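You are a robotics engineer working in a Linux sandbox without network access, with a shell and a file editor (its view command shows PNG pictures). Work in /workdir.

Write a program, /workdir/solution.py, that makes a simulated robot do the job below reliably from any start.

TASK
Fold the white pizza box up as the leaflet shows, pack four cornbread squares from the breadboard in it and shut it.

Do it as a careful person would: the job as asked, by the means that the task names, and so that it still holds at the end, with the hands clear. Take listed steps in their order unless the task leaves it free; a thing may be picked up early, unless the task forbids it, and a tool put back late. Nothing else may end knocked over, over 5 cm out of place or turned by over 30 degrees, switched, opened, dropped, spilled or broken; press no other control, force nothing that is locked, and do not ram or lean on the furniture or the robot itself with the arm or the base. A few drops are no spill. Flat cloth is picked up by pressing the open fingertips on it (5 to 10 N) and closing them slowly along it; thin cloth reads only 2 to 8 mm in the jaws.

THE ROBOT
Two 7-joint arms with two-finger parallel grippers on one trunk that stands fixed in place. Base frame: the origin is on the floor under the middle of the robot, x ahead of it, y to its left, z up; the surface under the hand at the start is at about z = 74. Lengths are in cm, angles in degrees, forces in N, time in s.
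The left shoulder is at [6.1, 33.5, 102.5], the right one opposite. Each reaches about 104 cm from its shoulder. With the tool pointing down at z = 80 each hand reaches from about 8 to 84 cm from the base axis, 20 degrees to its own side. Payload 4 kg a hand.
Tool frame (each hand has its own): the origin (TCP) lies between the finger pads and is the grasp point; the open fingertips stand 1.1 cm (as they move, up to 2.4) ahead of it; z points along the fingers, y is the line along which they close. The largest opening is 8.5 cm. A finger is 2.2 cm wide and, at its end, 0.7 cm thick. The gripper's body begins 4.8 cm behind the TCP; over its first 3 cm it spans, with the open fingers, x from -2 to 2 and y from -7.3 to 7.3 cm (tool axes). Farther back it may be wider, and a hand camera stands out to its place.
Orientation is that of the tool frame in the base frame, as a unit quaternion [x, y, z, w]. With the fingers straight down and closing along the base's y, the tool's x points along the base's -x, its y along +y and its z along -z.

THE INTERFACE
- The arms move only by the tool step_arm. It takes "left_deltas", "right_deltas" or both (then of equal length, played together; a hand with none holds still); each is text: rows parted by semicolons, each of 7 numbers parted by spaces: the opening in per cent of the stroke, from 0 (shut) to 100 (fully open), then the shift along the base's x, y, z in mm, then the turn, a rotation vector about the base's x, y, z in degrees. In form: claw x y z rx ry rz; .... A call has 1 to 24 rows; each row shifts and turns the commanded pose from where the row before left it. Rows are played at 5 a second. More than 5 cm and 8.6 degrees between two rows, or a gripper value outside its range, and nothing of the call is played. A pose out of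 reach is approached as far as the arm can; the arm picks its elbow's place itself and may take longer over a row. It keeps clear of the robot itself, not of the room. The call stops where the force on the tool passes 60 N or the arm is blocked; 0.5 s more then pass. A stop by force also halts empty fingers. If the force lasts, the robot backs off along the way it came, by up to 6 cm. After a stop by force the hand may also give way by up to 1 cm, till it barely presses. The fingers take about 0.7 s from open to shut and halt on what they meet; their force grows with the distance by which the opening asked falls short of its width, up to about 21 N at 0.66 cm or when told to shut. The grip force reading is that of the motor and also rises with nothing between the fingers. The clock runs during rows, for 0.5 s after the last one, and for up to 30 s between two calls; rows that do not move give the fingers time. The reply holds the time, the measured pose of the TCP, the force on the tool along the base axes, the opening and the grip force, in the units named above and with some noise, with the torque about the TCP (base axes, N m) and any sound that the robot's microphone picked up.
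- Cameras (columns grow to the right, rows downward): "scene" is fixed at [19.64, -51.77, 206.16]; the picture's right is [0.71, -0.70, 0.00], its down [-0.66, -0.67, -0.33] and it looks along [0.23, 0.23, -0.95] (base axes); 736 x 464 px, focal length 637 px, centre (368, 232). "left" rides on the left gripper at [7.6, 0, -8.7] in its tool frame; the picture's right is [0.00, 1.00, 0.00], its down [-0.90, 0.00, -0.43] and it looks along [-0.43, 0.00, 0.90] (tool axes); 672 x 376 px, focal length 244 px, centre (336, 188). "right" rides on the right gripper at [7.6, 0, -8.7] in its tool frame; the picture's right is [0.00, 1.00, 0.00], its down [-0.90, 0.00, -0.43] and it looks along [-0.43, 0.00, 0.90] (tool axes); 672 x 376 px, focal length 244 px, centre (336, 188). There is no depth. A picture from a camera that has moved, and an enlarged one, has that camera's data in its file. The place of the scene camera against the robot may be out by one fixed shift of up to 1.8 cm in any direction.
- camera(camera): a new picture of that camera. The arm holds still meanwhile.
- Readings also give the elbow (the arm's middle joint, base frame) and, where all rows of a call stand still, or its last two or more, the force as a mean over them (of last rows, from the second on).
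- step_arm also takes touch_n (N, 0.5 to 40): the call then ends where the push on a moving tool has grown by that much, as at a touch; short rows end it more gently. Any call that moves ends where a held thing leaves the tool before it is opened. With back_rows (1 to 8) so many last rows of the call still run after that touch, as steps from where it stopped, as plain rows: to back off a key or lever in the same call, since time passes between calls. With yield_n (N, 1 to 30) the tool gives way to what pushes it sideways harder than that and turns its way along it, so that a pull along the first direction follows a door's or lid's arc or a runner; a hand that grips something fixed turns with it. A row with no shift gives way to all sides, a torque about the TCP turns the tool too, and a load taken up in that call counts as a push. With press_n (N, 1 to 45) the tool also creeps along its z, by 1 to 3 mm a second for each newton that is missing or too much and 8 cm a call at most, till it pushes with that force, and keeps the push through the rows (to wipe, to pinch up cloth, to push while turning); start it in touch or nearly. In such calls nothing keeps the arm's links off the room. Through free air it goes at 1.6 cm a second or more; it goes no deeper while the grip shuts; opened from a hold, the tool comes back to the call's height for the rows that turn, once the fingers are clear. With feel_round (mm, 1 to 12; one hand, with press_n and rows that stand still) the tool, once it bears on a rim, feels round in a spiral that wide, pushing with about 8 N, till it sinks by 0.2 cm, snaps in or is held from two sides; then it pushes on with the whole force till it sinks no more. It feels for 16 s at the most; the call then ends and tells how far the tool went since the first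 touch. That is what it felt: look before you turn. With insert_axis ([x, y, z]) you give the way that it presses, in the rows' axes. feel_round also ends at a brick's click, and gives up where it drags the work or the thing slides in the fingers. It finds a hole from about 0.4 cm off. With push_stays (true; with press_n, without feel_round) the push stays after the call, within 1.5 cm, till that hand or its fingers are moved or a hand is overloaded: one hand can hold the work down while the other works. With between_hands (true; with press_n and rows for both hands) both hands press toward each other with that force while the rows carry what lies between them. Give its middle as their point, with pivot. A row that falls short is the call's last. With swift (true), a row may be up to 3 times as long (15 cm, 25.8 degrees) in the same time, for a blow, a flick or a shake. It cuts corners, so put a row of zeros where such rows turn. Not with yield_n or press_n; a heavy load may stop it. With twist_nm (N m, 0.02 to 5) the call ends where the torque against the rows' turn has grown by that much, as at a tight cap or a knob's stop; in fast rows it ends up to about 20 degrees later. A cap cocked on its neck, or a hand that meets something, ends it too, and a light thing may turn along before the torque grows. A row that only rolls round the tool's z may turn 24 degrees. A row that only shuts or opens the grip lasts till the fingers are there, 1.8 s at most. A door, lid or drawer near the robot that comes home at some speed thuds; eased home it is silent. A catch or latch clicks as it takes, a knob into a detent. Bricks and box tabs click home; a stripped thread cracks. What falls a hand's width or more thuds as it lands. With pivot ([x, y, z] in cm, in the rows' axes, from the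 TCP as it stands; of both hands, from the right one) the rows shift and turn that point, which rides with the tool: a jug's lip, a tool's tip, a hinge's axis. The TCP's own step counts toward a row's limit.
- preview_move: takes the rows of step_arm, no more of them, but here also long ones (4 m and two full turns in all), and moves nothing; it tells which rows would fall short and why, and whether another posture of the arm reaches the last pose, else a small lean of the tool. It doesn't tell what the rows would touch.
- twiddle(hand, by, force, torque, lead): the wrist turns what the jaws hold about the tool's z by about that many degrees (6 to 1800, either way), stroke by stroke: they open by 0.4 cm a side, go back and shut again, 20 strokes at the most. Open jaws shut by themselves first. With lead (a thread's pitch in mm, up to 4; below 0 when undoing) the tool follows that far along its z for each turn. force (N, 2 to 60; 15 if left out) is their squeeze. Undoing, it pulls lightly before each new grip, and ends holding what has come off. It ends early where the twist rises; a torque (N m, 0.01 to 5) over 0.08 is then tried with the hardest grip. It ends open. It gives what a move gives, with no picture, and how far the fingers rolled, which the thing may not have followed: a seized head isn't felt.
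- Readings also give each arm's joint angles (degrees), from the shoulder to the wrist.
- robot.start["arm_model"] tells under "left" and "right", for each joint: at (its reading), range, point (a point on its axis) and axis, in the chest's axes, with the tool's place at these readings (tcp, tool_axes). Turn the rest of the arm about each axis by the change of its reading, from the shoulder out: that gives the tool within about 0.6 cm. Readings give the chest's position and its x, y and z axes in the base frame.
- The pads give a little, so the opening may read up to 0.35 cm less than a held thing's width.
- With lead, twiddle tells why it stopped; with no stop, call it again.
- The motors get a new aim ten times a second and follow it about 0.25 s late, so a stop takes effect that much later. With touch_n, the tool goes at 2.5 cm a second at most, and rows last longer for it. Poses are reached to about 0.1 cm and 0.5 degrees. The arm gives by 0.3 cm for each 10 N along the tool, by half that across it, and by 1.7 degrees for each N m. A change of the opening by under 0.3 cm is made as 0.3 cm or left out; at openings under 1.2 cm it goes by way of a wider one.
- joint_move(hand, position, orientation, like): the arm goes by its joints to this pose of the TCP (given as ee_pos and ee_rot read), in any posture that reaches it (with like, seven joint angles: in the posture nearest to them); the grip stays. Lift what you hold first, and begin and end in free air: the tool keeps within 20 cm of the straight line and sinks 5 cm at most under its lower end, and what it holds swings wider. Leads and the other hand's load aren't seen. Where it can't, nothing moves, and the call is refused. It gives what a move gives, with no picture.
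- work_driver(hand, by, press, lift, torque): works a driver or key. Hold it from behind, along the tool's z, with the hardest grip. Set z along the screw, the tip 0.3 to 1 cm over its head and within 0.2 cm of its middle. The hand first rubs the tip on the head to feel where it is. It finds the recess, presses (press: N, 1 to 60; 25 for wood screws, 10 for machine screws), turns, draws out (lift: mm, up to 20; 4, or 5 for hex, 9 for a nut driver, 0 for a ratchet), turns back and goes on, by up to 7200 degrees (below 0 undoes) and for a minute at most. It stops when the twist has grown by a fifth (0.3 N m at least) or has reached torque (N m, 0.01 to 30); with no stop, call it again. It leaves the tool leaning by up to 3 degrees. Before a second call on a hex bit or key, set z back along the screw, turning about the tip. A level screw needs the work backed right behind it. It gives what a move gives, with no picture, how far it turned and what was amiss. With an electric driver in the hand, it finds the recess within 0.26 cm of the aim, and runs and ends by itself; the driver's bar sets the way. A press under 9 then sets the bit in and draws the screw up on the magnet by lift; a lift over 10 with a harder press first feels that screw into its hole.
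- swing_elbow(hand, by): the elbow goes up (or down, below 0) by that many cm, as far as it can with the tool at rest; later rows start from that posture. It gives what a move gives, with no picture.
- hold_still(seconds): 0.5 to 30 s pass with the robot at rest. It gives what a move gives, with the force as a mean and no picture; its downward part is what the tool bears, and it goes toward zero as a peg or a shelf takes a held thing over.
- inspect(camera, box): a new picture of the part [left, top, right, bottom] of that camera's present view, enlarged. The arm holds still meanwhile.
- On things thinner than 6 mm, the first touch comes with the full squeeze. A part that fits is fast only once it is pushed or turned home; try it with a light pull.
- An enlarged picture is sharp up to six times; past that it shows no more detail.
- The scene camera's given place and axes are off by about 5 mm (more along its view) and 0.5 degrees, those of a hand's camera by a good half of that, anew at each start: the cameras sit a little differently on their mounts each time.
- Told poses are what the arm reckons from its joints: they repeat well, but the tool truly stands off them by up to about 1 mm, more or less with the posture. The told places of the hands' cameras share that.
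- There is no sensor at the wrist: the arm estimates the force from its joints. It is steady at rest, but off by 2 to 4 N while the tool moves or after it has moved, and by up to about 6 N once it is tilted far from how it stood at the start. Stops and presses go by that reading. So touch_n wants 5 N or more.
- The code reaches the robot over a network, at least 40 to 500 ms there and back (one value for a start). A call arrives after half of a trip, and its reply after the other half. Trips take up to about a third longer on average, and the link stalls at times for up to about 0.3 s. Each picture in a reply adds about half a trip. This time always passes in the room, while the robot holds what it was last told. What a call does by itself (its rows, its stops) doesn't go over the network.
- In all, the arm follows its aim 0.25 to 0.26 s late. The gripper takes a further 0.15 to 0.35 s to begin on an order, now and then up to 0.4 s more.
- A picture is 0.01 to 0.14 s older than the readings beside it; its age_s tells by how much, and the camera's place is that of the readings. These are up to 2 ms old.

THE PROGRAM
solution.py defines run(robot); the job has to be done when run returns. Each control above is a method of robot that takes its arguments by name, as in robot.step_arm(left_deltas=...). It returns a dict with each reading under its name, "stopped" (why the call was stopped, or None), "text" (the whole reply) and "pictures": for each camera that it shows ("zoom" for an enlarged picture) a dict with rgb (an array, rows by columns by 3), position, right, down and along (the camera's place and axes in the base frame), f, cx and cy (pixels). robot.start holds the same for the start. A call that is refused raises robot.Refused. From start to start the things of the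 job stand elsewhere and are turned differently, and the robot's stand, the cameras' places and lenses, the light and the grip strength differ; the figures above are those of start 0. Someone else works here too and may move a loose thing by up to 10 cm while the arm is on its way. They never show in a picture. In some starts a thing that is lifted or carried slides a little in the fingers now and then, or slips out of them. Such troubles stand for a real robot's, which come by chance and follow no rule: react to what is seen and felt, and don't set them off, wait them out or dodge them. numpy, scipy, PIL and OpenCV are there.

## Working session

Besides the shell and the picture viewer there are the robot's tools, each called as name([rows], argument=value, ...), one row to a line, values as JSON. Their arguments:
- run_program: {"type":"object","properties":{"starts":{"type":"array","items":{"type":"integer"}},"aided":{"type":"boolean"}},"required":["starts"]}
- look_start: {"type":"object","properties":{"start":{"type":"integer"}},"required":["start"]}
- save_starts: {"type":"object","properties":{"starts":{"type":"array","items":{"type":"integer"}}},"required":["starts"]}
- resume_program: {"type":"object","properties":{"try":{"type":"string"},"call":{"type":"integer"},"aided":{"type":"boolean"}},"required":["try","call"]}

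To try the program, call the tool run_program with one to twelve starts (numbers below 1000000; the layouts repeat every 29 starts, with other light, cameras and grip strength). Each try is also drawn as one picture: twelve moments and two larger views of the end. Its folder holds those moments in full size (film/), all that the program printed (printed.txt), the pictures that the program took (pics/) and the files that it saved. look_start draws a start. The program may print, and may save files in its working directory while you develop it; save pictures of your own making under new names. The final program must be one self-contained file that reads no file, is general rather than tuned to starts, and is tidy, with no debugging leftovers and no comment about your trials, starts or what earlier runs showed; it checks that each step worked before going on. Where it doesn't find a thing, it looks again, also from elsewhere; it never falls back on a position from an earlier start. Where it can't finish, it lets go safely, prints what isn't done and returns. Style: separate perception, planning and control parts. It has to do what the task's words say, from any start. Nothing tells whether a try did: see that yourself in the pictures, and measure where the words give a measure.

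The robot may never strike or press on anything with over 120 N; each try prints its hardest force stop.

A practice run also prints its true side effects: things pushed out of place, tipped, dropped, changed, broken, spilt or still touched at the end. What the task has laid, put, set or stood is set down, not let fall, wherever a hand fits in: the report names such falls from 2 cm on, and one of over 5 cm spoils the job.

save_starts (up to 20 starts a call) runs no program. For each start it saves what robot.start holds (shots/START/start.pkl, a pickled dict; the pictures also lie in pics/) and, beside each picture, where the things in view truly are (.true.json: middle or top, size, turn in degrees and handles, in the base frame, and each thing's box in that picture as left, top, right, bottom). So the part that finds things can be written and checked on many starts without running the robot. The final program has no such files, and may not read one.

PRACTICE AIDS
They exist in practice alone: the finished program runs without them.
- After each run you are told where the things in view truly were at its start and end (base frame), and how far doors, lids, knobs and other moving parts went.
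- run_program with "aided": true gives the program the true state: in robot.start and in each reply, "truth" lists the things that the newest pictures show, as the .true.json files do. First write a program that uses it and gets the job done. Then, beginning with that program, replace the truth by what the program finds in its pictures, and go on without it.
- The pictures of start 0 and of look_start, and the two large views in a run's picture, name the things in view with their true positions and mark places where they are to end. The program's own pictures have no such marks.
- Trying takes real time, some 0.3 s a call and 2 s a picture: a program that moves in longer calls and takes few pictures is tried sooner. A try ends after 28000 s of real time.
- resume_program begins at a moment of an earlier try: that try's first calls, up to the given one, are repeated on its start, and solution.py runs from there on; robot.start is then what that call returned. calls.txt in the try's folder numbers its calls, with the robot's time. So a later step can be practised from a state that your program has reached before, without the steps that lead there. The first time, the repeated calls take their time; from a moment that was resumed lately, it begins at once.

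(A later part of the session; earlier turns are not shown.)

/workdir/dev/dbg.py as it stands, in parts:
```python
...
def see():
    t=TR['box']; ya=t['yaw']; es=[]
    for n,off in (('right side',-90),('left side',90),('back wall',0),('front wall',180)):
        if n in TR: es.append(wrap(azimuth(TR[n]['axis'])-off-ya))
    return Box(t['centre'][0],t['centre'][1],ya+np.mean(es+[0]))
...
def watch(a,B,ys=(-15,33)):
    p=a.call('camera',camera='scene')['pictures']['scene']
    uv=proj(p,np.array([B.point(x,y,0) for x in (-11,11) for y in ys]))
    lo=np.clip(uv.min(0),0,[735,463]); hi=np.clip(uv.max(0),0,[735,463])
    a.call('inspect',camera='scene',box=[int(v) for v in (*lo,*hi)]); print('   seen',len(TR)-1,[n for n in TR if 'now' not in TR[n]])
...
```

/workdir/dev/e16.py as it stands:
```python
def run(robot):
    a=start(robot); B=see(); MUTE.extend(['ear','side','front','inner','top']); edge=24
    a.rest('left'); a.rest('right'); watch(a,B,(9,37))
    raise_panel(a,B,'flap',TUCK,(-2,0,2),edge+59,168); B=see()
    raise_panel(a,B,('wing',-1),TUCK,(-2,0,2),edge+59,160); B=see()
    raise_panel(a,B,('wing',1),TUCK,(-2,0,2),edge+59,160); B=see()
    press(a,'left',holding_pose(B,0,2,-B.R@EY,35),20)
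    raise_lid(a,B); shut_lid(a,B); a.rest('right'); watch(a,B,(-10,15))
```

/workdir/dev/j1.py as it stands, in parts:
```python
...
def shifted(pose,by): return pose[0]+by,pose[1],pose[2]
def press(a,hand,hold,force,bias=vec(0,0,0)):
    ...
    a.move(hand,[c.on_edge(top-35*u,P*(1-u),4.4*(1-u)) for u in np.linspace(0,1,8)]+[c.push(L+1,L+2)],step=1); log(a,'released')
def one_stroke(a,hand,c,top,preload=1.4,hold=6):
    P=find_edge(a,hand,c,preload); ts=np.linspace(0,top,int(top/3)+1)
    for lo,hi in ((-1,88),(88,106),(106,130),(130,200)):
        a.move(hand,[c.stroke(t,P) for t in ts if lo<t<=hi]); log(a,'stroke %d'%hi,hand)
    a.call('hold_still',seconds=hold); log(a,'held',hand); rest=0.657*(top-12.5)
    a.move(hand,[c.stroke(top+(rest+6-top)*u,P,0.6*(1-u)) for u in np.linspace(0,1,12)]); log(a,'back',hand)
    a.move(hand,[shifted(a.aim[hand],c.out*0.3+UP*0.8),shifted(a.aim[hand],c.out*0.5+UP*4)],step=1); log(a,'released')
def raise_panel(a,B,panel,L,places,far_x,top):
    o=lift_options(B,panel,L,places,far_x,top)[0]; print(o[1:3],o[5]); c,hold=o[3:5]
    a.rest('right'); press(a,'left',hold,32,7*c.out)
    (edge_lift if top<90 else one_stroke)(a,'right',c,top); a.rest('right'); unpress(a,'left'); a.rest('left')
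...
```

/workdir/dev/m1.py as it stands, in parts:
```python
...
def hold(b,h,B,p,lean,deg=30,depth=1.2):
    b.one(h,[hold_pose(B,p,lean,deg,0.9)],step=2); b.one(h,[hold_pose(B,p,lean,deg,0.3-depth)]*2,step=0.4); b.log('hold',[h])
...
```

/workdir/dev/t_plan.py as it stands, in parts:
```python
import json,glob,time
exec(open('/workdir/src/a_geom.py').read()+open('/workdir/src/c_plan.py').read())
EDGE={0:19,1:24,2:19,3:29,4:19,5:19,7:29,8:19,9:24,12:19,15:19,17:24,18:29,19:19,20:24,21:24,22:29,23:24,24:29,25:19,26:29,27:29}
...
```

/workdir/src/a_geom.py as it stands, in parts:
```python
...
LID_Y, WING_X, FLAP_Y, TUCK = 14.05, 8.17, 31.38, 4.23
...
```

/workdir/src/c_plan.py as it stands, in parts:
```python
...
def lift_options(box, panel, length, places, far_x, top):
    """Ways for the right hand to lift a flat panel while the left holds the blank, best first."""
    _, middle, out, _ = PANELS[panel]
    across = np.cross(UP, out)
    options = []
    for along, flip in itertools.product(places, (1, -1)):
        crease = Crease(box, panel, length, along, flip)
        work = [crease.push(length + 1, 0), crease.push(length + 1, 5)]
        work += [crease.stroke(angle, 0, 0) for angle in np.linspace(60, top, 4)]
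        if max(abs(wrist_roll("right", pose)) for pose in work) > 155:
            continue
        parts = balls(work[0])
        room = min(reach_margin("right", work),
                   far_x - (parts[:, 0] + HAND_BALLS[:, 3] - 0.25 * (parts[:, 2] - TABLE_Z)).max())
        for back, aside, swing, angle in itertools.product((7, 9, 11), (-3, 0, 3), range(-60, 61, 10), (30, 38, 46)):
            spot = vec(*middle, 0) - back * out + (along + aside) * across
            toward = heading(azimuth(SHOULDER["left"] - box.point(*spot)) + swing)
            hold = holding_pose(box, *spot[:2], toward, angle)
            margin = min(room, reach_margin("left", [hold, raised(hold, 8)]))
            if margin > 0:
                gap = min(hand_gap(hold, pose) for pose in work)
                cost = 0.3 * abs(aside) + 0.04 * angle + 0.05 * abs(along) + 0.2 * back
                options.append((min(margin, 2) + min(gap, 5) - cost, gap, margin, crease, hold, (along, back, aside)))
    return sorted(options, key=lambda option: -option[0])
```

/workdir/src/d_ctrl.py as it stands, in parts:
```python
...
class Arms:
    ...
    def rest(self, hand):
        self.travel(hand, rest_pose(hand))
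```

resume_program(try="031_start1", call=186, aided=true)

```text
start 1: the program crashed; ended at 443 s after 6 calls; force stops 0; side effects: pizza lid is still touched; picture: runs/032_start1/film.png
truly, at the start (base frame, cm): white pizza box middle [60.8, -18.3, 74.1], turned 166.0 degrees; cornbread square middle [68.2, 7.6, 76.5], turned 90.0 degrees; white pizza box inside top [60.7, -18.4, 74.3], turned 166.0 degrees; cornbread square middle [59.3, 15.9, 76.5], turned 91.0 degrees; cornbread square middle [59.0, 7.9, 76.5], turned 87.0 degrees; cornbread square middle [68.5, 15.6, 76.5], turned 85.0 degrees; white pizza box right side middle [50.0, -15.6, 74.1], turned to 0.0 degrees (shut 90.0, open 0.0); white pizza box right back ear middle [47.2, -26.8, 74.1], turned to 0.0 degrees (shut 90.0, open 0.0); white pizza box back wall middle [57.9, -29.5, 74.1], turned to -0.0 degrees (shut 90.0, open 0.0); white pizza box right front ear middle [52.9, -4.2, 74.1], turned to -0.0 degrees (shut 90.0, open 0.0); white pizza box front wall middle [63.6, -7.0, 74.1], turned to -0.0 degrees (shut 90.0, open 0.0); white pizza box right lid wing middle [45.3, -38.2, 74.1], turned to 0.0 degrees (shut 90.0, open 0.0); napkin middle [60.7, 32.2, 75.8], its own corners [[64.8, 34.4, 74.1], [70.3, 28.4, 74.1], [62.2, 23.3, 74.1], [49.6, 41.0, 74.1]], 29% lying open; white pizza box wall top middle [64.3, -4.3, 74.1], turned to -0.0 degrees (shut 90.0, open 0.0); white pizza box left side middle [71.5, -21.0, 74.1], turned to 0.0 degrees (shut 90.0, open 0.0); white pizza box lid middle [55.2, -40.3, 74.1], turned to 0.0 degrees (shut 90.0, open 0.0)
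truly, at the end (base frame, cm): white pizza box middle [47.8, -19.8, 74.2], turned 179.0 degrees; cornbread square middle [68.2, 7.6, 76.5], turned 90.0 degrees; white pizza box inside top [47.8, -20.0, 74.3], turned 179.0 degrees; cornbread square middle [59.3, 15.9, 76.5], turned 91.0 degrees; cornbread square middle [59.0, 7.9, 76.5], turned 87.0 degrees; cornbread square middle [68.5, 15.6, 76.5], turned 85.0 degrees; white pizza box lid middle [47.5, -42.5, 74.1], turned to 0.0 degrees (shut 90.0, open 0.0); white pizza box right lid wing middle [37.4, -42.7, 74.2], turned to 0.1 degrees (shut 90.0, open 0.0); white pizza box lid flap middle [47.5, -50.8, 76.1], turned to 101.4 degrees (shut 90.0, open 0.0); white pizza box back wall middle [47.7, -31.4, 74.2], turned to -0.0 degrees (shut 90.0, open 0.0); white pizza box left lid wing middle [57.6, -42.9, 74.2], turned to 0.1 degrees (shut 90.0, open 0.0); white pizza box right back ear middle [41.7, -28.9, 76.7], turned to 82.4 degrees (shut 90.0, open 0.0); white pizza box left back ear middle [53.6, -29.0, 76.7], turned to 82.9 degrees (shut 90.0, open 0.0); white pizza box right side middle [39.1, -19.7, 76.6], turned to 88.8 degrees (shut 90.0, open 0.0); white pizza box left side middle [56.5, -19.9, 76.6], turned to 88.8 degrees (shut 90.0, open 0.0); white pizza box inner wall middle [47.9, -11.3, 76.7], turned to 98.7 degrees (shut 90.0, open 0.0)
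truly, parts that move: white pizza box right side turns from 90 (shut) to 0 (open) degrees: 0 at the start, 0 to 88.8 on the way, 88.8 at the end; white pizza box right back ear turns from 90 (shut) to 0 (open) degrees: 0 at the start, 0 to 82.4 on the way, 82.4 at the end; white pizza box back wall turns from 90 (shut) to 0 (open) degrees: -0 at the start, -0 to -0 on the way, -0 at the end; white pizza box right front ear turns from 90 (shut) to 0 (open) degrees: -0 at the start, -0 to -0 on the way, -0 at the end; white pizza box front wall turns from 90 (shut) to 0 (open) degrees: -0 at the start, -0 to 89.5 on the way, 89.5 at the end; white pizza box right lid wing turns from 90 (shut) to 0 (open) degrees: 0 at the start, 0 to 0.1 on the way, 0.1 at the end; white pizza box wall top turns from 90 (shut) to 0 (open) degrees: -0 at the start, -0 to 80.4 on the way, 80.3 at the end; white pizza box left side turns from 90 (shut) to 0 (open) degrees: 0 at the start, 0 to 88.8 on the way, 88.8 at the end
[ 43.66027079 -43.22472253  76.61458591] [ 0.65997103 -0.28616078 -0.69465837] (0, 11, 0)
   press [-0.0, 2.0, 8.0] [0.04, -0.06, 0.12] [-0.04, 0.11, -0.78]
   press [-4.0, 4.0, 18.0] [0.03, -0.06, 0.11] [0.08, 0.47, -1.75]
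   press [-4.0, 1.0, 25.0] [0.05, -0.06, 0.09] [0.07, 1.04, -2.93]
   #6 stops so far: 1 stopped in row 2 (left hand): the arm was blocked; the commanded pose is now the measured one
#6 STOP t=443 l e=[-0.1, -1.0, 3.0] F=[-2, -1, 1] w=0.00 r e=[-0.0, -0.0, 0.0] F=[0, 1, -3] w=0.00 | (47.8 -19.8 74.2 179.0 t0) lf=101.4
[80.7, 76.5, 16.2, 42.8, 38.6, 37.7, -84.0] [-19.7, 10.2, 10.5, 104.2, -2.4, 65.7, 30.8] [13.22, -7.28, 112.11] [12.9, -36.1, 143.89]
Traceback (most recent call last):
  File "solution.py", line 568, in run
    press(a,'left',hold,32,7*c.out)
    ~~~~~^^^^^^^^^^^^^^^^^^^^^^^^^^
  File "solution.py", line 430, in press
    aim=shifted(aim,-C@(want-got)); a.move(hand,[aim],step=0.4)
                                    ~~~~~~^^^^^^^^^^^^^^^^^^^^^
  File "solution.py", line 356, in move
    raise Trouble("the %s hand was stopped (%s)" % (hand, reply["stopped"] or "out of reach"))
<run_path>.Trouble: the left hand was stopped (stopped in row 2 (left hand): the arm was blocked; the commanded pose is now the measured one)
```

```bash
cd /workdir
python3 - <<'E'
s=open('dev/j1.py').read()
s=s.replace("aim=shifted(aim,-C@(want-got)); a.move","off=aim[0]-hold[0]-C@(want-got); aim=shifted(hold,off*min(1,3.2/np.linalg.norm(off))); a.move")
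s=s.replace("a.rest('right'); press(a,'left',hold,32,7*c.out)","a.rest('right'); press(a,'left',hold,27,8.5*c.out)")
s=s.replace("def one_stroke(a,hand,c,top,preload=1.4","def one_stroke(a,hand,c,top,preload=1.25")
open('dev/j1.py','w').write(s)
s=open('src/c_plan.py').read()
s=s.replace("cost = 0.3 * abs(aside) + 0.04 * angle + 0.05 * abs(along) + 0.2 * back","cost = 0.3 * abs(aside) + 0.06 * angle + 0.05 * abs(along) + 0.1 * back + 0.01 * abs(swing)")
s=s.replace("min(margin, 2) + min(gap, 5) - cost","min(margin, 3) + min(gap, 3) - cost").replace("(along, back, aside)))","(along, back, aside, swing, angle)))")
open('src/c_plan.py','w').write(s)
s=open('dev/e16.py').read()
s=s.replace("    a.rest('left'); a.rest('right'); watch(a,B,(9,37))\n    raise_panel(a,B,'flap',TUCK,(-2,0,2),edge+59,168); B=see()\n","")
open('dev/e16.py','w').write(s)
E
./mk src/a_geom.py src/c_plan.py src/d_ctrl.py dev/dbg.py dev/j1.py dev/e16.py
```

```text
(no output)
```

resume_program(try="031_start1", call=186, aided=true)

```text
start 1: the program crashed; ended at 599 s after 68 calls; force stops 0; side effects: none; picture: runs/033_start1/film.png
truly, at the start (base frame, cm): white pizza box middle [60.8, -18.3, 74.1], turned 166.0 degrees; cornbread square middle [68.2, 7.6, 76.5], turned 90.0 degrees; white pizza box inside top [60.7, -18.4, 74.3], turned 166.0 degrees; cornbread square middle [59.3, 15.9, 76.5], turned 91.0 degrees; cornbread square middle [59.0, 7.9, 76.5], turned 87.0 degrees; cornbread square middle [68.5, 15.6, 76.5], turned 85.0 degrees; white pizza box right side middle [50.0, -15.6, 74.1], turned to 0.0 degrees (shut 90.0, open 0.0); white pizza box right back ear middle [47.2, -26.8, 74.1], turned to 0.0 degrees (shut 90.0, open 0.0); white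 pizza box back wall middle [57.9, -29.5, 74.1], turned to -0.0 degrees (shut 90.0, open 0.0); white pizza box right front ear middle [52.9, -4.2, 74.1], turned to -0.0 degrees (shut 90.0, open 0.0); white pizza box front wall middle [63.6, -7.0, 74.1], turned to -0.0 degrees (shut 90.0, open 0.0); white pizza box right lid wing middle [45.3, -38.2, 74.1], turned to 0.0 degrees (shut 90.0, open 0.0); napkin middle [60.7, 32.2, 75.8], its own corners [[64.8, 34.4, 74.1], [70.3, 28.4, 74.1], [62.2, 23.3, 74.1], [49.6, 41.0, 74.1]], 29% lying open; white pizza box wall top middle [64.3, -4.3, 74.1], turned to -0.0 degrees (shut 90.0, open 0.0); white pizza box left side middle [71.5, -21.0, 74.1], turned to 0.0 degrees (shut 90.0, open 0.0); white pizza box lid middle [55.2, -40.3, 74.1], turned to 0.0 degrees (shut 90.0, open 0.0)
truly, at the end (base frame, cm): white pizza box middle [48.0, -19.7, 74.1], turned 180.0 degrees; cornbread square middle [68.2, 7.6, 76.5], turned 90.0 degrees; white pizza box inside top [48.0, -19.9, 74.3], turned 180.0 degrees; cornbread square middle [59.3, 15.9, 76.5], turned 91.0 degrees; cornbread square middle [59.0, 7.9, 76.5], turned 87.0 degrees; cornbread square middle [68.5, 15.6, 76.5], turned 85.0 degrees; white pizza box right side middle [39.3, -19.6, 76.6], turned to 88.7 degrees (shut 90.0, open 0.0); white pizza box inner wall middle [48.0, -11.2, 76.8], turned to 98.8 degrees (shut 90.0, open 0.0); white pizza box wall top middle [48.0, -10.8, 79.1], turned to 80.3 degrees (shut 90.0, open 0.0); white pizza box front wall middle [48.0, -10.5, 76.6], turned to 89.5 degrees (shut 90.0, open 0.0); white pizza box left side middle [56.7, -19.7, 76.6], turned to 88.8 degrees (shut 90.0, open 0.0); white pizza box right back ear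 middle [42.0, -28.8, 76.7], turned to 82.5 degrees (shut 90.0, open 0.0); white pizza box left back ear middle [53.9, -28.9, 76.7], turned to 83.1 degrees (shut 90.0, open 0.0); white pizza box back wall middle [47.9, -31.1, 75.2], turned to 25.0 degrees (shut 90.0, open 0.0); white pizza box left front ear middle [53.8, -10.9, 76.7], turned to 89.6 degrees (shut 90.0, open 0.0); white pizza box lid middle [47.9, -41.3, 79.6], turned to -2.1 degrees (shut 90.0, open 0.0)
truly, parts that move: white pizza box right side turns from 90 (shut) to 0 (open) degrees: 0 at the start, 0 to 88.8 on the way, 88.7 at the end; white pizza box right back ear turns from 90 (shut) to 0 (open) degrees: 0 at the start, 0 to 89 on the way, 82.5 at the end; white pizza box back wall turns from 90 (shut) to 0 (open) degrees: -0 at the start, -0.1 to 82.7 on the way, 25 at the end; white pizza box right front ear turns from 90 (shut) to 0 (open) degrees: -0 at the start, -0 to 89.6 on the way, 89.6 at the end; white pizza box front wall turns from 90 (shut) to 0 (open) degrees: -0 at the start, -0 to 89.5 on the way, 89.5 at the end; white pizza box right lid wing turns from 90 (shut) to 0 (open) degrees: 0 at the start, 0 to 160.7 on the way, 94.8 at the end; white pizza box wall top turns from 90 (shut) to 0 (open) degrees: -0 at the start, -0 to 80.3 on the way, 80.3 at the end; white pizza box left side turns from 90 (shut) to 0 (open) degrees: 0 at the start, 0 to 88.8 on the way, 88.8 at the end
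 r e=[-0.0, 0.1, 0.1] F=[0, 4, -6] w=0.28 | (47.9 -19.8 74.1 180.0 t0) bw=18.9 l=10.1 lf=73.4 rlw=94.8
#57 lid 57 t=567 r e=[-0.1, 0.1, 0.1] F=[1, 3, -7] w=0.28 | (47.9 -19.8 74.1 180.0 t0) bw=50.9 l=8.4 lf=53.1 rlw=94.8
#58 lid 88 t=569 r e=[-0.0, -0.0, 0.1] F=[3, 0, -8] w=0.28 | (47.9 -19.8 74.1 180.0 t0) bw=82.6 l=6.5 lf=43.8 rlw=94.8
#59 held t=576 r e=[-0.0, -0.0, 0.1] F=[3, 0, -7] w=0.28 | (47.9 -19.8 74.1 180.0 t0) bw=82.7 l=6.3 lf=44.2 rlw=94.8
#61 opened t=580 r e=[-0.0, 0.0, 0.1] F=[-1, 2, -4] w=3.00 | (47.9 -19.8 74.1 180.0 t0) bw=33.0 l=-0.7 lf=83.9 rlw=94.8
#62 free t=581 | (47.9 -19.8 74.1 180.0 t0) bw=33.0 l=-0.7 lf=83.9 rlw=94.8
#64 behind t=587 r e=[-0.0, 0.0, 0.2] F=[-3, -1, -2] w=0.00 | (47.9 -19.7 74.1 180.0 t0) bw=25.5 l=-1.6 lf=132.3 rlw=94.8
#65 lid 90 t=592 r e=[0.0, 0.0, 0.2] F=[0, 0, -3] w=0.00 | (47.9 -19.7 74.1 180.0 t0) bw=24.9 llw=34.3 l=-2.1 rlw=94.8
#66 lid 125 t=596 r e=[0.0, 0.1, 0.2] F=[1, 1, -2] w=0.00 | (47.9 -19.7 74.1 180.0 t0) bw=24.9 llw=34.3 l=-2.1 rlw=94.8
   #68 stops so far: 1 stopped in row 3 (left hand): the arm was blocked (hand on the other arm); the commanded pose is now the measured one
#68 STOP t=599 l e=[-1.4, 1.0, 1.0] F=[0, -2, -4] w=0.00 r e=[-0.1, 0.4, 1.4] F=[0, 3, -1] w=0.00 | (48.0 -19.7 74.1 180.0 t0) bw=25.0 llw=34.3 l=-2.1 rlw=94.8
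[21.6, 60.7, -34.8, 80.1, 0.8, 27.4, 51.7] [10.7, 22.0, 0.0, 98.6, -7.9, 58.9, -6.6] [40.18, 20.21, 123.4] [21.59, -30.6, 141.51]
Traceback (most recent call last):
  File "solution.py", line 570, in run
    raise_lid(a,B); shut_lid(a,B); a.rest('right'); watch(a,B,(-10,15))
                    ~~~~~~~~^^^^^
  File "solution.py", line 560, in shut_lid
    if lo==125: unpress(a,'left'); a.rest('left')
                ~~~~~~~^^^^^^^^^^
  File "solution.py", line 435, in unpress
    a.move(hand,[raised(here,0.1),raised(here,0.6)],step=0.4); a.move(hand,[raised(here,8)])
                                                               ~~~~~~^^^^^^^^^^^^^^^^^^^^^^^
  File "solution.py", line 356, in move
    raise Trouble("the %s hand was stopped (%s)" % (hand, reply["stopped"] or "out of reach"))
<run_path>.Trouble: the left hand was stopped (stopped in row 3 (left hand): the arm was blocked (hand on the other arm); the commanded pose is now the measured one)
```

```bash
cd /workdir && grep -v '^   shift' runs/033_start1/printed.txt | head -26 | cut -c1-170
```

```text
(np.float64(2.6482441978658096), np.float64(5.753604788705928)) (0, 11, 0, 0, 38)
#7 held t=444 l e=[-0.2, -1.1, 2.9] F=[-11, -4, 23] w=0.00 | (47.8 -19.8 74.2 179.0 t0) lf=101.4
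#10 edge t=452 r e=[1.0, 0.0, 0.5] F=[14, 0, -4] w=0.00 | (47.8 -19.8 74.2 179.0 t0) llw=3.9 lf=101.4
#11 edge t=453 r e=[1.1, 0.1, 0.5] F=[17, 0, -3] w=0.00 | (47.7 -19.8 74.2 179.0 t0) llw=4.6 lf=101.4
#13 stroke 88 t=461 r e=[0.0, -0.0, 0.1] F=[0, 1, -2] w=0.00 | (47.7 -19.8 74.2 179.0 t0) llw=34.3 lf=101.4
#14 stroke 106 t=462 r e=[0.0, -0.1, 0.1] F=[0, 1, -3] w=0.00 | (47.7 -19.8 74.2 179.0 t0) llw=34.3 lf=101.4
#15 stroke 130 t=465 r e=[0.0, -0.0, 0.1] F=[0, 1, -2] w=0.00 | (47.7 -19.8 74.2 179.0 t0) llw=34.3 lf=101.4
#16 stroke 200 t=467 r e=[-0.0, -0.1, 0.1] F=[0, 1, -5] w=0.00 | (47.7 -19.8 74.2 179.0 t0) llw=34.3 lf=101.4
#17 held t=474 r e=[-0.1, -0.0, 0.1] F=[0, 2, -5] w=0.00 | (47.7 -19.8 74.2 179.0 t0) llw=34.3 lf=101.4
#18 back t=477 r e=[-0.0, -0.1, 0.1] F=[0, 2, -3] w=0.00 | (47.7 -19.8 74.2 179.0 t0) llw=34.3 lf=101.4
#19 released t=478 | (47.7 -19.8 74.2 179.0 t0) llw=34.3 lf=101.4
(np.float64(3.2704301225915144), np.float64(2.926390362449933)) (-2, 11, -3, -30, 38)
#30 held t=502 l e=[1.3, -0.5, 2.8] F=[4, -2, 24] w=0.00 | (47.7 -19.8 74.2 179.0 t0) llw=34.3 lf=101.4
#33 edge t=510 r e=[-0.9, 0.0, 0.2] F=[-14, 0, 5] w=0.00 | (47.7 -19.8 74.2 179.0 t0) llw=34.3 lf=101.4
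#34 edge t=511 r e=[-1.2, 0.0, 0.2] F=[-19, -1, 7] w=0.00 | (47.7 -19.8 74.2 179.0 t0) llw=34.3 lf=101.4
#36 stroke 88 t=518 r e=[-0.3, 0.1, 0.1] F=[-4, 1, 0] w=0.00 | (47.9 -19.8 74.2 180.0 t0) llw=34.3 lf=101.4 rlw=91.7
#37 stroke 106 t=520 r e=[-0.2, 0.1, 0.2] F=[-5, 0, -1] w=0.00 | (47.9 -19.8 74.2 180.0 t0) llw=34.3 lf=101.4 rlw=106.5
#38 stroke 130 t=522 r e=[-0.2, 0.1, 0.2] F=[-5, 3, -2] w=0.00 | (47.9 -19.8 74.2 180.0 t0) llw=34.3 lf=101.4 rlw=129.2
#39 stroke 200 t=525 r e=[-0.1, 0.1, 0.2] F=[-3, 0, -1] w=0.00 | (47.9 -19.8 74.2 180.0 t0) llw=34.3 lf=101.4 rlw=160.5
#40 held t=532 r e=[-0.0, 0.0, 0.2] F=[-2, 1, -1] w=0.00 | (47.9 -19.8 74.2 180.0 t0) llw=34.3 lf=101.4 rlw=160.7
#41 back t=534 r e=[-0.0, -0.0, 0.2] F=[2, 2, -2] w=0.00 | (47.9 -19.8 74.2 180.0 t0) llw=34.3 lf=101.4 rlw=94.9
#42 released t=536 | (47.9 -19.8 74.2 180.0 t0) llw=34.3 lf=101.4 rlw=94.8
#52 held t=557 l e=[0.4, -0.5, 1.6] F=[-2, -2, 21] w=0.00 | (47.9 -19.8 74.1 180.0 t0) llw=34.3 rlw=94.8
#55 flap gripped t=563 r e=[0.0, 0.1, 0.2] F=[1, 3, -3] w=0.28 | (47.9 -19.8 74.1 180.0 t0) lf=99.5 rlw=94.8
gap 5.315748868871251
#56 lid 26 t=565 r e=[-0.0, 0.1, 0.1] F=[0, 4, -6] w=0.28 | (47.9 -19.8 74.1 180.0 t0) bw=18.9 l=10.1 lf=73.4 rlw=94.8
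```

```bash
cd /workdir; ls; wc -l src/* dev/*
```

```text
__pycache__
dev
mk
pics
runs
shots
solution.py
src
start0
tools
work
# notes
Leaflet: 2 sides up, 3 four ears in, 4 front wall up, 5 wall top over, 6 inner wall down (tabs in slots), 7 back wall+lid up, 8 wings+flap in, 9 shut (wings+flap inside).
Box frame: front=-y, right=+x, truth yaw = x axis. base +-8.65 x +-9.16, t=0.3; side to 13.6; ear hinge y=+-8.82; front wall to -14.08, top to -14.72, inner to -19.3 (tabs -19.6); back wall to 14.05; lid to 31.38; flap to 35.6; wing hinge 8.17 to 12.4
Gripper (Robotiq 2F85, tool frame, shut): pads z -1.5..2.3(2.4), x+-1.1, y+-0.7; finger backs to z=1.7,y+-1.25,x+-0.75; linkage (y+-2.9,z-2.2)->(y+-6.2,z-6.5), x+-1.7; body r 3.7 from z=-10; camera cube x 6.5..9.8,z -11.6..-8.4; block x -5.3..-3,z -12.2..-8.4; vision module x 4..9,y+-5,z-16..-13
step_arm gives no pictures. truth limited to ~16 things. dev: ./mk dev/lib0.py dev/eN.py -> solution.py ; tools/mont.py out cols scale files
  120 src/a_geom.py
  173 src/c_plan.py
   85 src/d_ctrl.py
   42 dev/dbg.py
   19 dev/e1.py
   14 dev/e10.py
   12 dev/e11.py
   12 dev/e12.py
    4 dev/e13.py
   14 dev/e14.py
    8 dev/e15.py
    6 dev/e16.py
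    4 dev/e17.py
   21 dev/e2.py
    8 dev/e3.py
   24 dev/e4.py
   13 dev/e5.py
   20 dev/e6.py
   11 dev/e7.py
   11 dev/e8.py
   10 dev/e9.py
  144 dev/j1.py
   95 dev/lib0.py
  149 dev/m1.py
   15 dev/t_plan.py
 1034 total
```

```bash
cd /workdir; cat src/a_geom.py src/c_plan.py
```

```text
import itertools
import re

import cv2
import numpy as np
from scipy.optimize import least_squares
from scipy.spatial.transform import Rotation

# ======================================================================================
# Geometry: lengths in cm, angles in degrees
# ======================================================================================
EX, EY, UP = np.eye(3)
TABLE_Z = 74.0


def vec(*values):
    return np.array(values, float)


def unit(v):
    return np.asarray(v, float) / np.linalg.norm(v)


def wrap(angle):
    return (angle + 180) % 360 - 180


def azimuth(v):
    return np.degrees(np.arctan2(v[1], v[0]))


def cos_sin(angle):
    return np.cos(np.radians(angle)), np.sin(np.radians(angle))


def heading(angle):
    return vec(*cos_sin(angle), 0)


def turn(axis, angle):
    return Rotation.from_rotvec(unit(axis) * np.radians(angle)).as_matrix()


def rotation_vector(R):
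    return np.degrees(Rotation.from_matrix(R).as_rotvec())


def axes(z, x):
    """The orientation whose z is the given one and whose x is as near as can be to x."""
    z = unit(z)
    x = unit(x - z * (x @ z))
    return np.column_stack([x, np.cross(z, x), z])


# ======================================================================================
# The box: rigid panels on creases, described as the flat blank lies
# (origin under the middle of the base, x along the front wall, y toward the lid)
# ======================================================================================
CARD = 0.3
SIDE_X, BASE_Y, EAR_Y, WALL = 8.65, 9.16, 8.82, 4.95
LID_Y, WING_X, FLAP_Y, TUCK = 14.05, 8.17, 31.38, 4.23


def both_sides(half):
    return half + [(-x, y) for x, y in reversed(half)]


def make_panels():
    """name: (parent, middle of its crease, direction away from the crease, outline)"""
    panels = {
        "base": (None, None, None, both_sides([(SIDE_X, -BASE_Y), (SIDE_X, BASE_Y)])),
        "front": ("base", (0, -BASE_Y), -EY, both_sides([(8.8, -14.08), (8.8, -BASE_Y)])),
        "top": ("front", (0, -14.08), -EY, both_sides([(8.45, -14.72), (8.45, -14.08)])),
        "inner": ("top", (0, -14.72), -EY, both_sides([(8.15, -19.3), (8.45, -14.72)])),
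        "back": ("base", (0, BASE_Y), EY, both_sides([(8.7, BASE_Y), (8.7, LID_Y)])),
        "lid": ("back", (0, LID_Y), EY, both_sides([(8.3, LID_Y), (8.3, FLAP_Y)])),
        "flap": ("lid", (0, FLAP_Y), EY, both_sides([(7.8, FLAP_Y), (6.6, 35.6)])),
    }
    side = [(SIDE_X, -8.85), (13.6, -8.85), (13.6, 8.85), (SIDE_X, 8.85)]
    ear = [(9.0, EAR_Y), (13.45, EAR_Y), (13.45, 12.7), (12.5, 14.6), (9.0, 14.6)]
    wing = [(WING_X, 14.9), (9.2, 15.15), (10.2, 16.05), (11.2, 17.25), (12.4, 19.5),
            (12.4, 29.4), (WING_X, 31.0)]
    for sx in (1, -1):
        panels["side", sx] = ("base", (sx * SIDE_X, 0), sx * EX, [(sx * x, y) for x, y in side])
        panels["wing", sx] = ("lid", (sx * WING_X, 24), sx * EX, [(sx * x, y) for x, y in wing])
        for sy in (1, -1):
            panels["ear", sx, sy] = (("side", sx), (sx * 11.2, sy * EAR_Y), sy * EY,
                                     [(sx * x, sy * y) for x, y in ear])
    return panels


PANELS = make_panels()


class Box:
    """Where the box lies on the table and how far each crease is folded."""

    def __init__(self, x, y, yaw, folds=None):
        self.centre, self.yaw, self.folds = vec(x, y, TABLE_Z), yaw, dict(folds or {})
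        self.R = turn(UP, yaw)

    def folded(self, folds):
        return Box(*self.centre[:2], self.yaw, {**self.folds, **folds})

    def moved(self, x, y, yaw):
        return Box(x, y, yaw, self.folds)

    def point(self, x, y, z=0.0):
        return self.centre + self.R @ vec(x, y, z)

    def frame(self, panel):
        """(R, t) that takes the flat blank's coordinates on this panel into the room."""
        parent, crease, out, _ = PANELS[panel]
        if parent is None:
            return self.R, self.centre
        R, t = self.frame(parent)
        fold, pivot = turn(np.cross(out, UP), self.folds.get(panel, 0.0)), vec(*crease, CARD / 2)
        return R @ fold, t + R @ (pivot - fold @ pivot)


# ======================================================================================
# Planning: hand poses are (position of the TCP, orientation, opening in cm)
# ======================================================================================
HANDS = ("left", "right")
OTHER = {"left": "right", "right": "left"}
SHOULDER = {"left": vec(6.1, 33.5, 102.5), "right": vec(6.1, -33.5, 102.5)}
WRIST = 31.0                 # from the TCP back to the wrist joint
REACH = (26.0, 72.5)         # from shoulder to wrist
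STROKE, PAD = 8.5, 0.6
SPRING = 22.0                # N cm with which a crease resists
GIVE = vec(0.082, 0.05)      # cm per N by which an upright hand gives sideways and upward
HAND_BALLS = np.array([      # x, y, z, radius in the tool frame
    (0, 0, -1, 1.8), (0, 2.4, -3.5, 2.0), (0, -2.4, -3.5, 2.0), (0, 4.3, -6, 2.3), (0, -4.3, -6, 2.3),
    (0, 0, -7, 3.3), (0, 0, -11, 4.2), (-3.6, 0, -10.2, 2.3), (8, 0, -10, 2.4), (6.5, 2.6, -14.5, 3.0),
    (6.5, -2.6, -14.5, 3.0), (0, 0, -17, 4.8), (0, 0, -24, 5.0), (0, 0, -31, 6.0)])


def tip_length(opening):
    """How far the fingertips stand ahead of the TCP."""
    return np.interp(opening, [0, 2, 3.5, 5.1, 6.5, 7.5, 8.5], [2.4, 2.38, 2.27, 2.05, 1.75, 1.45, 1.1])


def leaning(x, toward=None, angle=0.0):
    """Fingers down with the camera toward x; the hand then leans by angle."""
    R = axes(-UP, x)
    return turn(np.cross(UP, toward), angle) @ R if angle else R


def tips_at(point, R, opening=0.0, x=0.0, y=0.0):
    """The pose that puts the place (x, y) of the plane of the fingertips on the point."""
    return point - R @ vec(x, y, tip_length(opening)), R, opening


def raised(pose, by):
    return pose[0] + by * UP, pose[1], pose[2]


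def opened(pose, opening):
    return pose[0], pose[1], opening


def swing_and_twist(R):
    axis = np.cross(-UP, R[:, 2])
    size = np.linalg.norm(axis)
    swing = axis / size * np.arctan2(size, -R[2, 2]) if size > 1e-6 else np.zeros(3)
    return swing, azimuth(Rotation.from_rotvec(-swing).as_matrix() @ R[:, 0])


def wrist_offset(hand, pose):
    return pose[0] - WRIST * pose[1][:, 2] - SHOULDER[hand]


def wrist_roll(hand, pose):
    """About the angle of the last joint: 0 with the camera away from the shoulder."""
    return wrap(swing_and_twist(pose[1])[1] - azimuth(wrist_offset(hand, pose)))


def reach_margin(hand, poses):
    spans = [np.linalg.norm(wrist_offset(hand, pose)) for pose in poses]
    return min(min(spans) - REACH[0], REACH[1] - max(spans))


def balls(pose):
    return pose[0] + HAND_BALLS[:, :3] @ pose[1].T


def hand_gap(one, other):
    distances = np.linalg.norm(balls(one)[:, None] - balls(other), axis=2)
    return (distances - HAND_BALLS[:, 3] - HAND_BALLS[:, 3:]).min()


def route(hand, start, roll, goal, height):
    """Up to the height, across with the wrist kept in range, and down to the goal."""
    ends = [raised(pose, max(0, height - pose[0][2])) for pose in (start, goal)]
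    (swing0, twist0), (swing1, twist1) = (swing_and_twist(pose[1]) for pose in ends)
    wrist0, wrist1 = (wrist_offset(hand, pose) for pose in ends)
    twist0 = azimuth(wrist0) + roll + wrap(wrist_roll(hand, ends[0]) - roll)
    twist1 = azimuth(wrist1) + wrist_roll(hand, ends[1])
    swept = abs(twist1 - twist0) + np.degrees(np.linalg.norm(swing1 - swing0))
    count = int(np.ceil(max(np.linalg.norm(ends[1][0] - ends[0][0]) / 4.2, swept / 8, 1)))
    path = [ends[0]]
    for u in np.linspace(0, 1, count + 1)[1:]:
        R = Rotation.from_rotvec(swing0 + u * (swing1 - swing0)).as_matrix()
        R = R @ axes(-UP, heading(twist0 + u * (twist1 - twist0)))
        wrist = wrist0 + u * (wrist1 - wrist0)
        least = min(34.0, (1 - u) * np.hypot(*wrist0[:2]) + u * np.hypot(*wrist1[:2]))
        wrist[:2] *= max(1.0, least / np.hypot(*wrist[:2]))
        position = SHOULDER[hand] + wrist + WRIST * R[:, 2]
        position[2] = (1 - u) * ends[0][0][2] + u * ends[1][0][2]
        path.append((position, R, goal[2]))
    return path + [goal]


def rest_pose(hand):
    return vec(38, 22 if hand == "left" else -50, 100), leaning(EX), 0.0


def holding_pose(box, x, y, toward, angle):
    """Shut fingertips on the flat card at (x, y), the hand leaning with its camera on top."""
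    return tips_at(box.point(x, y, CARD), leaning(-toward, toward, angle), x=-0.9)


class Crease:
    """A crease that lies flat on the table, seen in section: u runs outward, z upward."""

    def __init__(self, box, panel, length, along=0.0, flip=1):
        _, middle, out, _ = PANELS[panel]
        self.out = box.R @ out
        self.axis = flip * np.cross(UP, self.out)
        self.origin = box.point(*middle) + along * np.cross(UP, self.out)
        self.length = length

    def tips(self, u, z, lean=0.0, opening=0.0, inward=0.0):
        """Fingertips at (u, z), the hand leaning outward; inward picks a place across the tips."""
        R = leaning(self.axis, self.out, lean)
        return tips_at(self.origin + u * self.out + z * UP, R, opening,
                       y=-inward * np.sign(R[:, 1] @ self.out))

    def push(self, u, z, lean=0.0):
        """The inner edge of the shut fingertips at (u, z)."""
        return self.tips(u, z, lean, inward=PAD)

    def grip(self, angle, radius, opening):
        """Fingers on both faces of the panel when it stands at the angle."""
        c, s = cos_sin(angle)
        return self.tips(radius * c, CARD / 2 + radius * s, 90 - angle, opening)

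    def on_edge(self, angle, thrust, spring, lean=0.0):
        """A finger that bears on the free edge with the thrust and carries it against its spring."""
        c, s = cos_sin(angle)
        force = thrust * vec(c, s) + spring * vec(s, -c)
        place = vec(self.length * c + 0.1 * s, CARD / 2 + self.length * s - 0.1 * c)
        return self.push(*(place - GIVE * force), lean)

    def stroke(self, angle, thrust, part=1.0):
        """Like on_edge, with the forces that keep the finger from slipping at this angle."""
        spring = SPRING / self.length * min(1.0, angle / 26)
        if angle > 90:
            thrust = min(thrust, spring / np.tan(np.radians(angle - 90)))
        return self.on_edge(angle, part * thrust, part * spring, np.interp(angle, [87, 130], [0, 12]))


def nearer_flip(hand, make):
    """Of the two ways round for the hand, the one that rolls the wrist less."""
    return min((make(1), make(-1)), key=lambda pose: abs(wrist_roll(hand, pose)))


def lift_options(box, panel, length, places, far_x, top):
    """Ways for the right hand to lift a flat panel while the left holds the blank, best first."""
    _, middle, out, _ = PANELS[panel]
    across = np.cross(UP, out)
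    options = []
    for along, flip in itertools.product(places, (1, -1)):
        crease = Crease(box, panel, length, along, flip)
        work = [crease.push(length + 1, 0), crease.push(length + 1, 5)]
        work += [crease.stroke(angle, 0, 0) for angle in np.linspace(60, top, 4)]
        if max(abs(wrist_roll("right", pose)) for pose in work) > 155:
            continue
        parts = balls(work[0])
        room = min(reach_margin("right", work),
                   far_x - (parts[:, 0] + HAND_BALLS[:, 3] - 0.25 * (parts[:, 2] - TABLE_Z)).max())
        for back, aside, swing, angle in itertools.product((7, 9, 11), (-3, 0, 3), range(-60, 61, 10), (30, 38, 46)):
            spot = vec(*middle, 0) - back * out + (along + aside) * across
            toward = heading(azimuth(SHOULDER["left"] - box.point(*spot)) + swing)
            hold = holding_pose(box, *spot[:2], toward, angle)
            margin = min(room, reach_margin("left", [hold, raised(hold, 8)]))
            if margin > 0:
                gap = min(hand_gap(hold, pose) for pose in work)
                cost = 0.3 * abs(aside) + 0.06 * angle + 0.05 * abs(along) + 0.1 * back + 0.01 * abs(swing)
                options.append((min(margin, 3) + min(gap, 3) - cost, gap, margin, crease, hold, (along, back, aside, swing, angle)))
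    return sorted(options, key=lambda option: -option[0])
```

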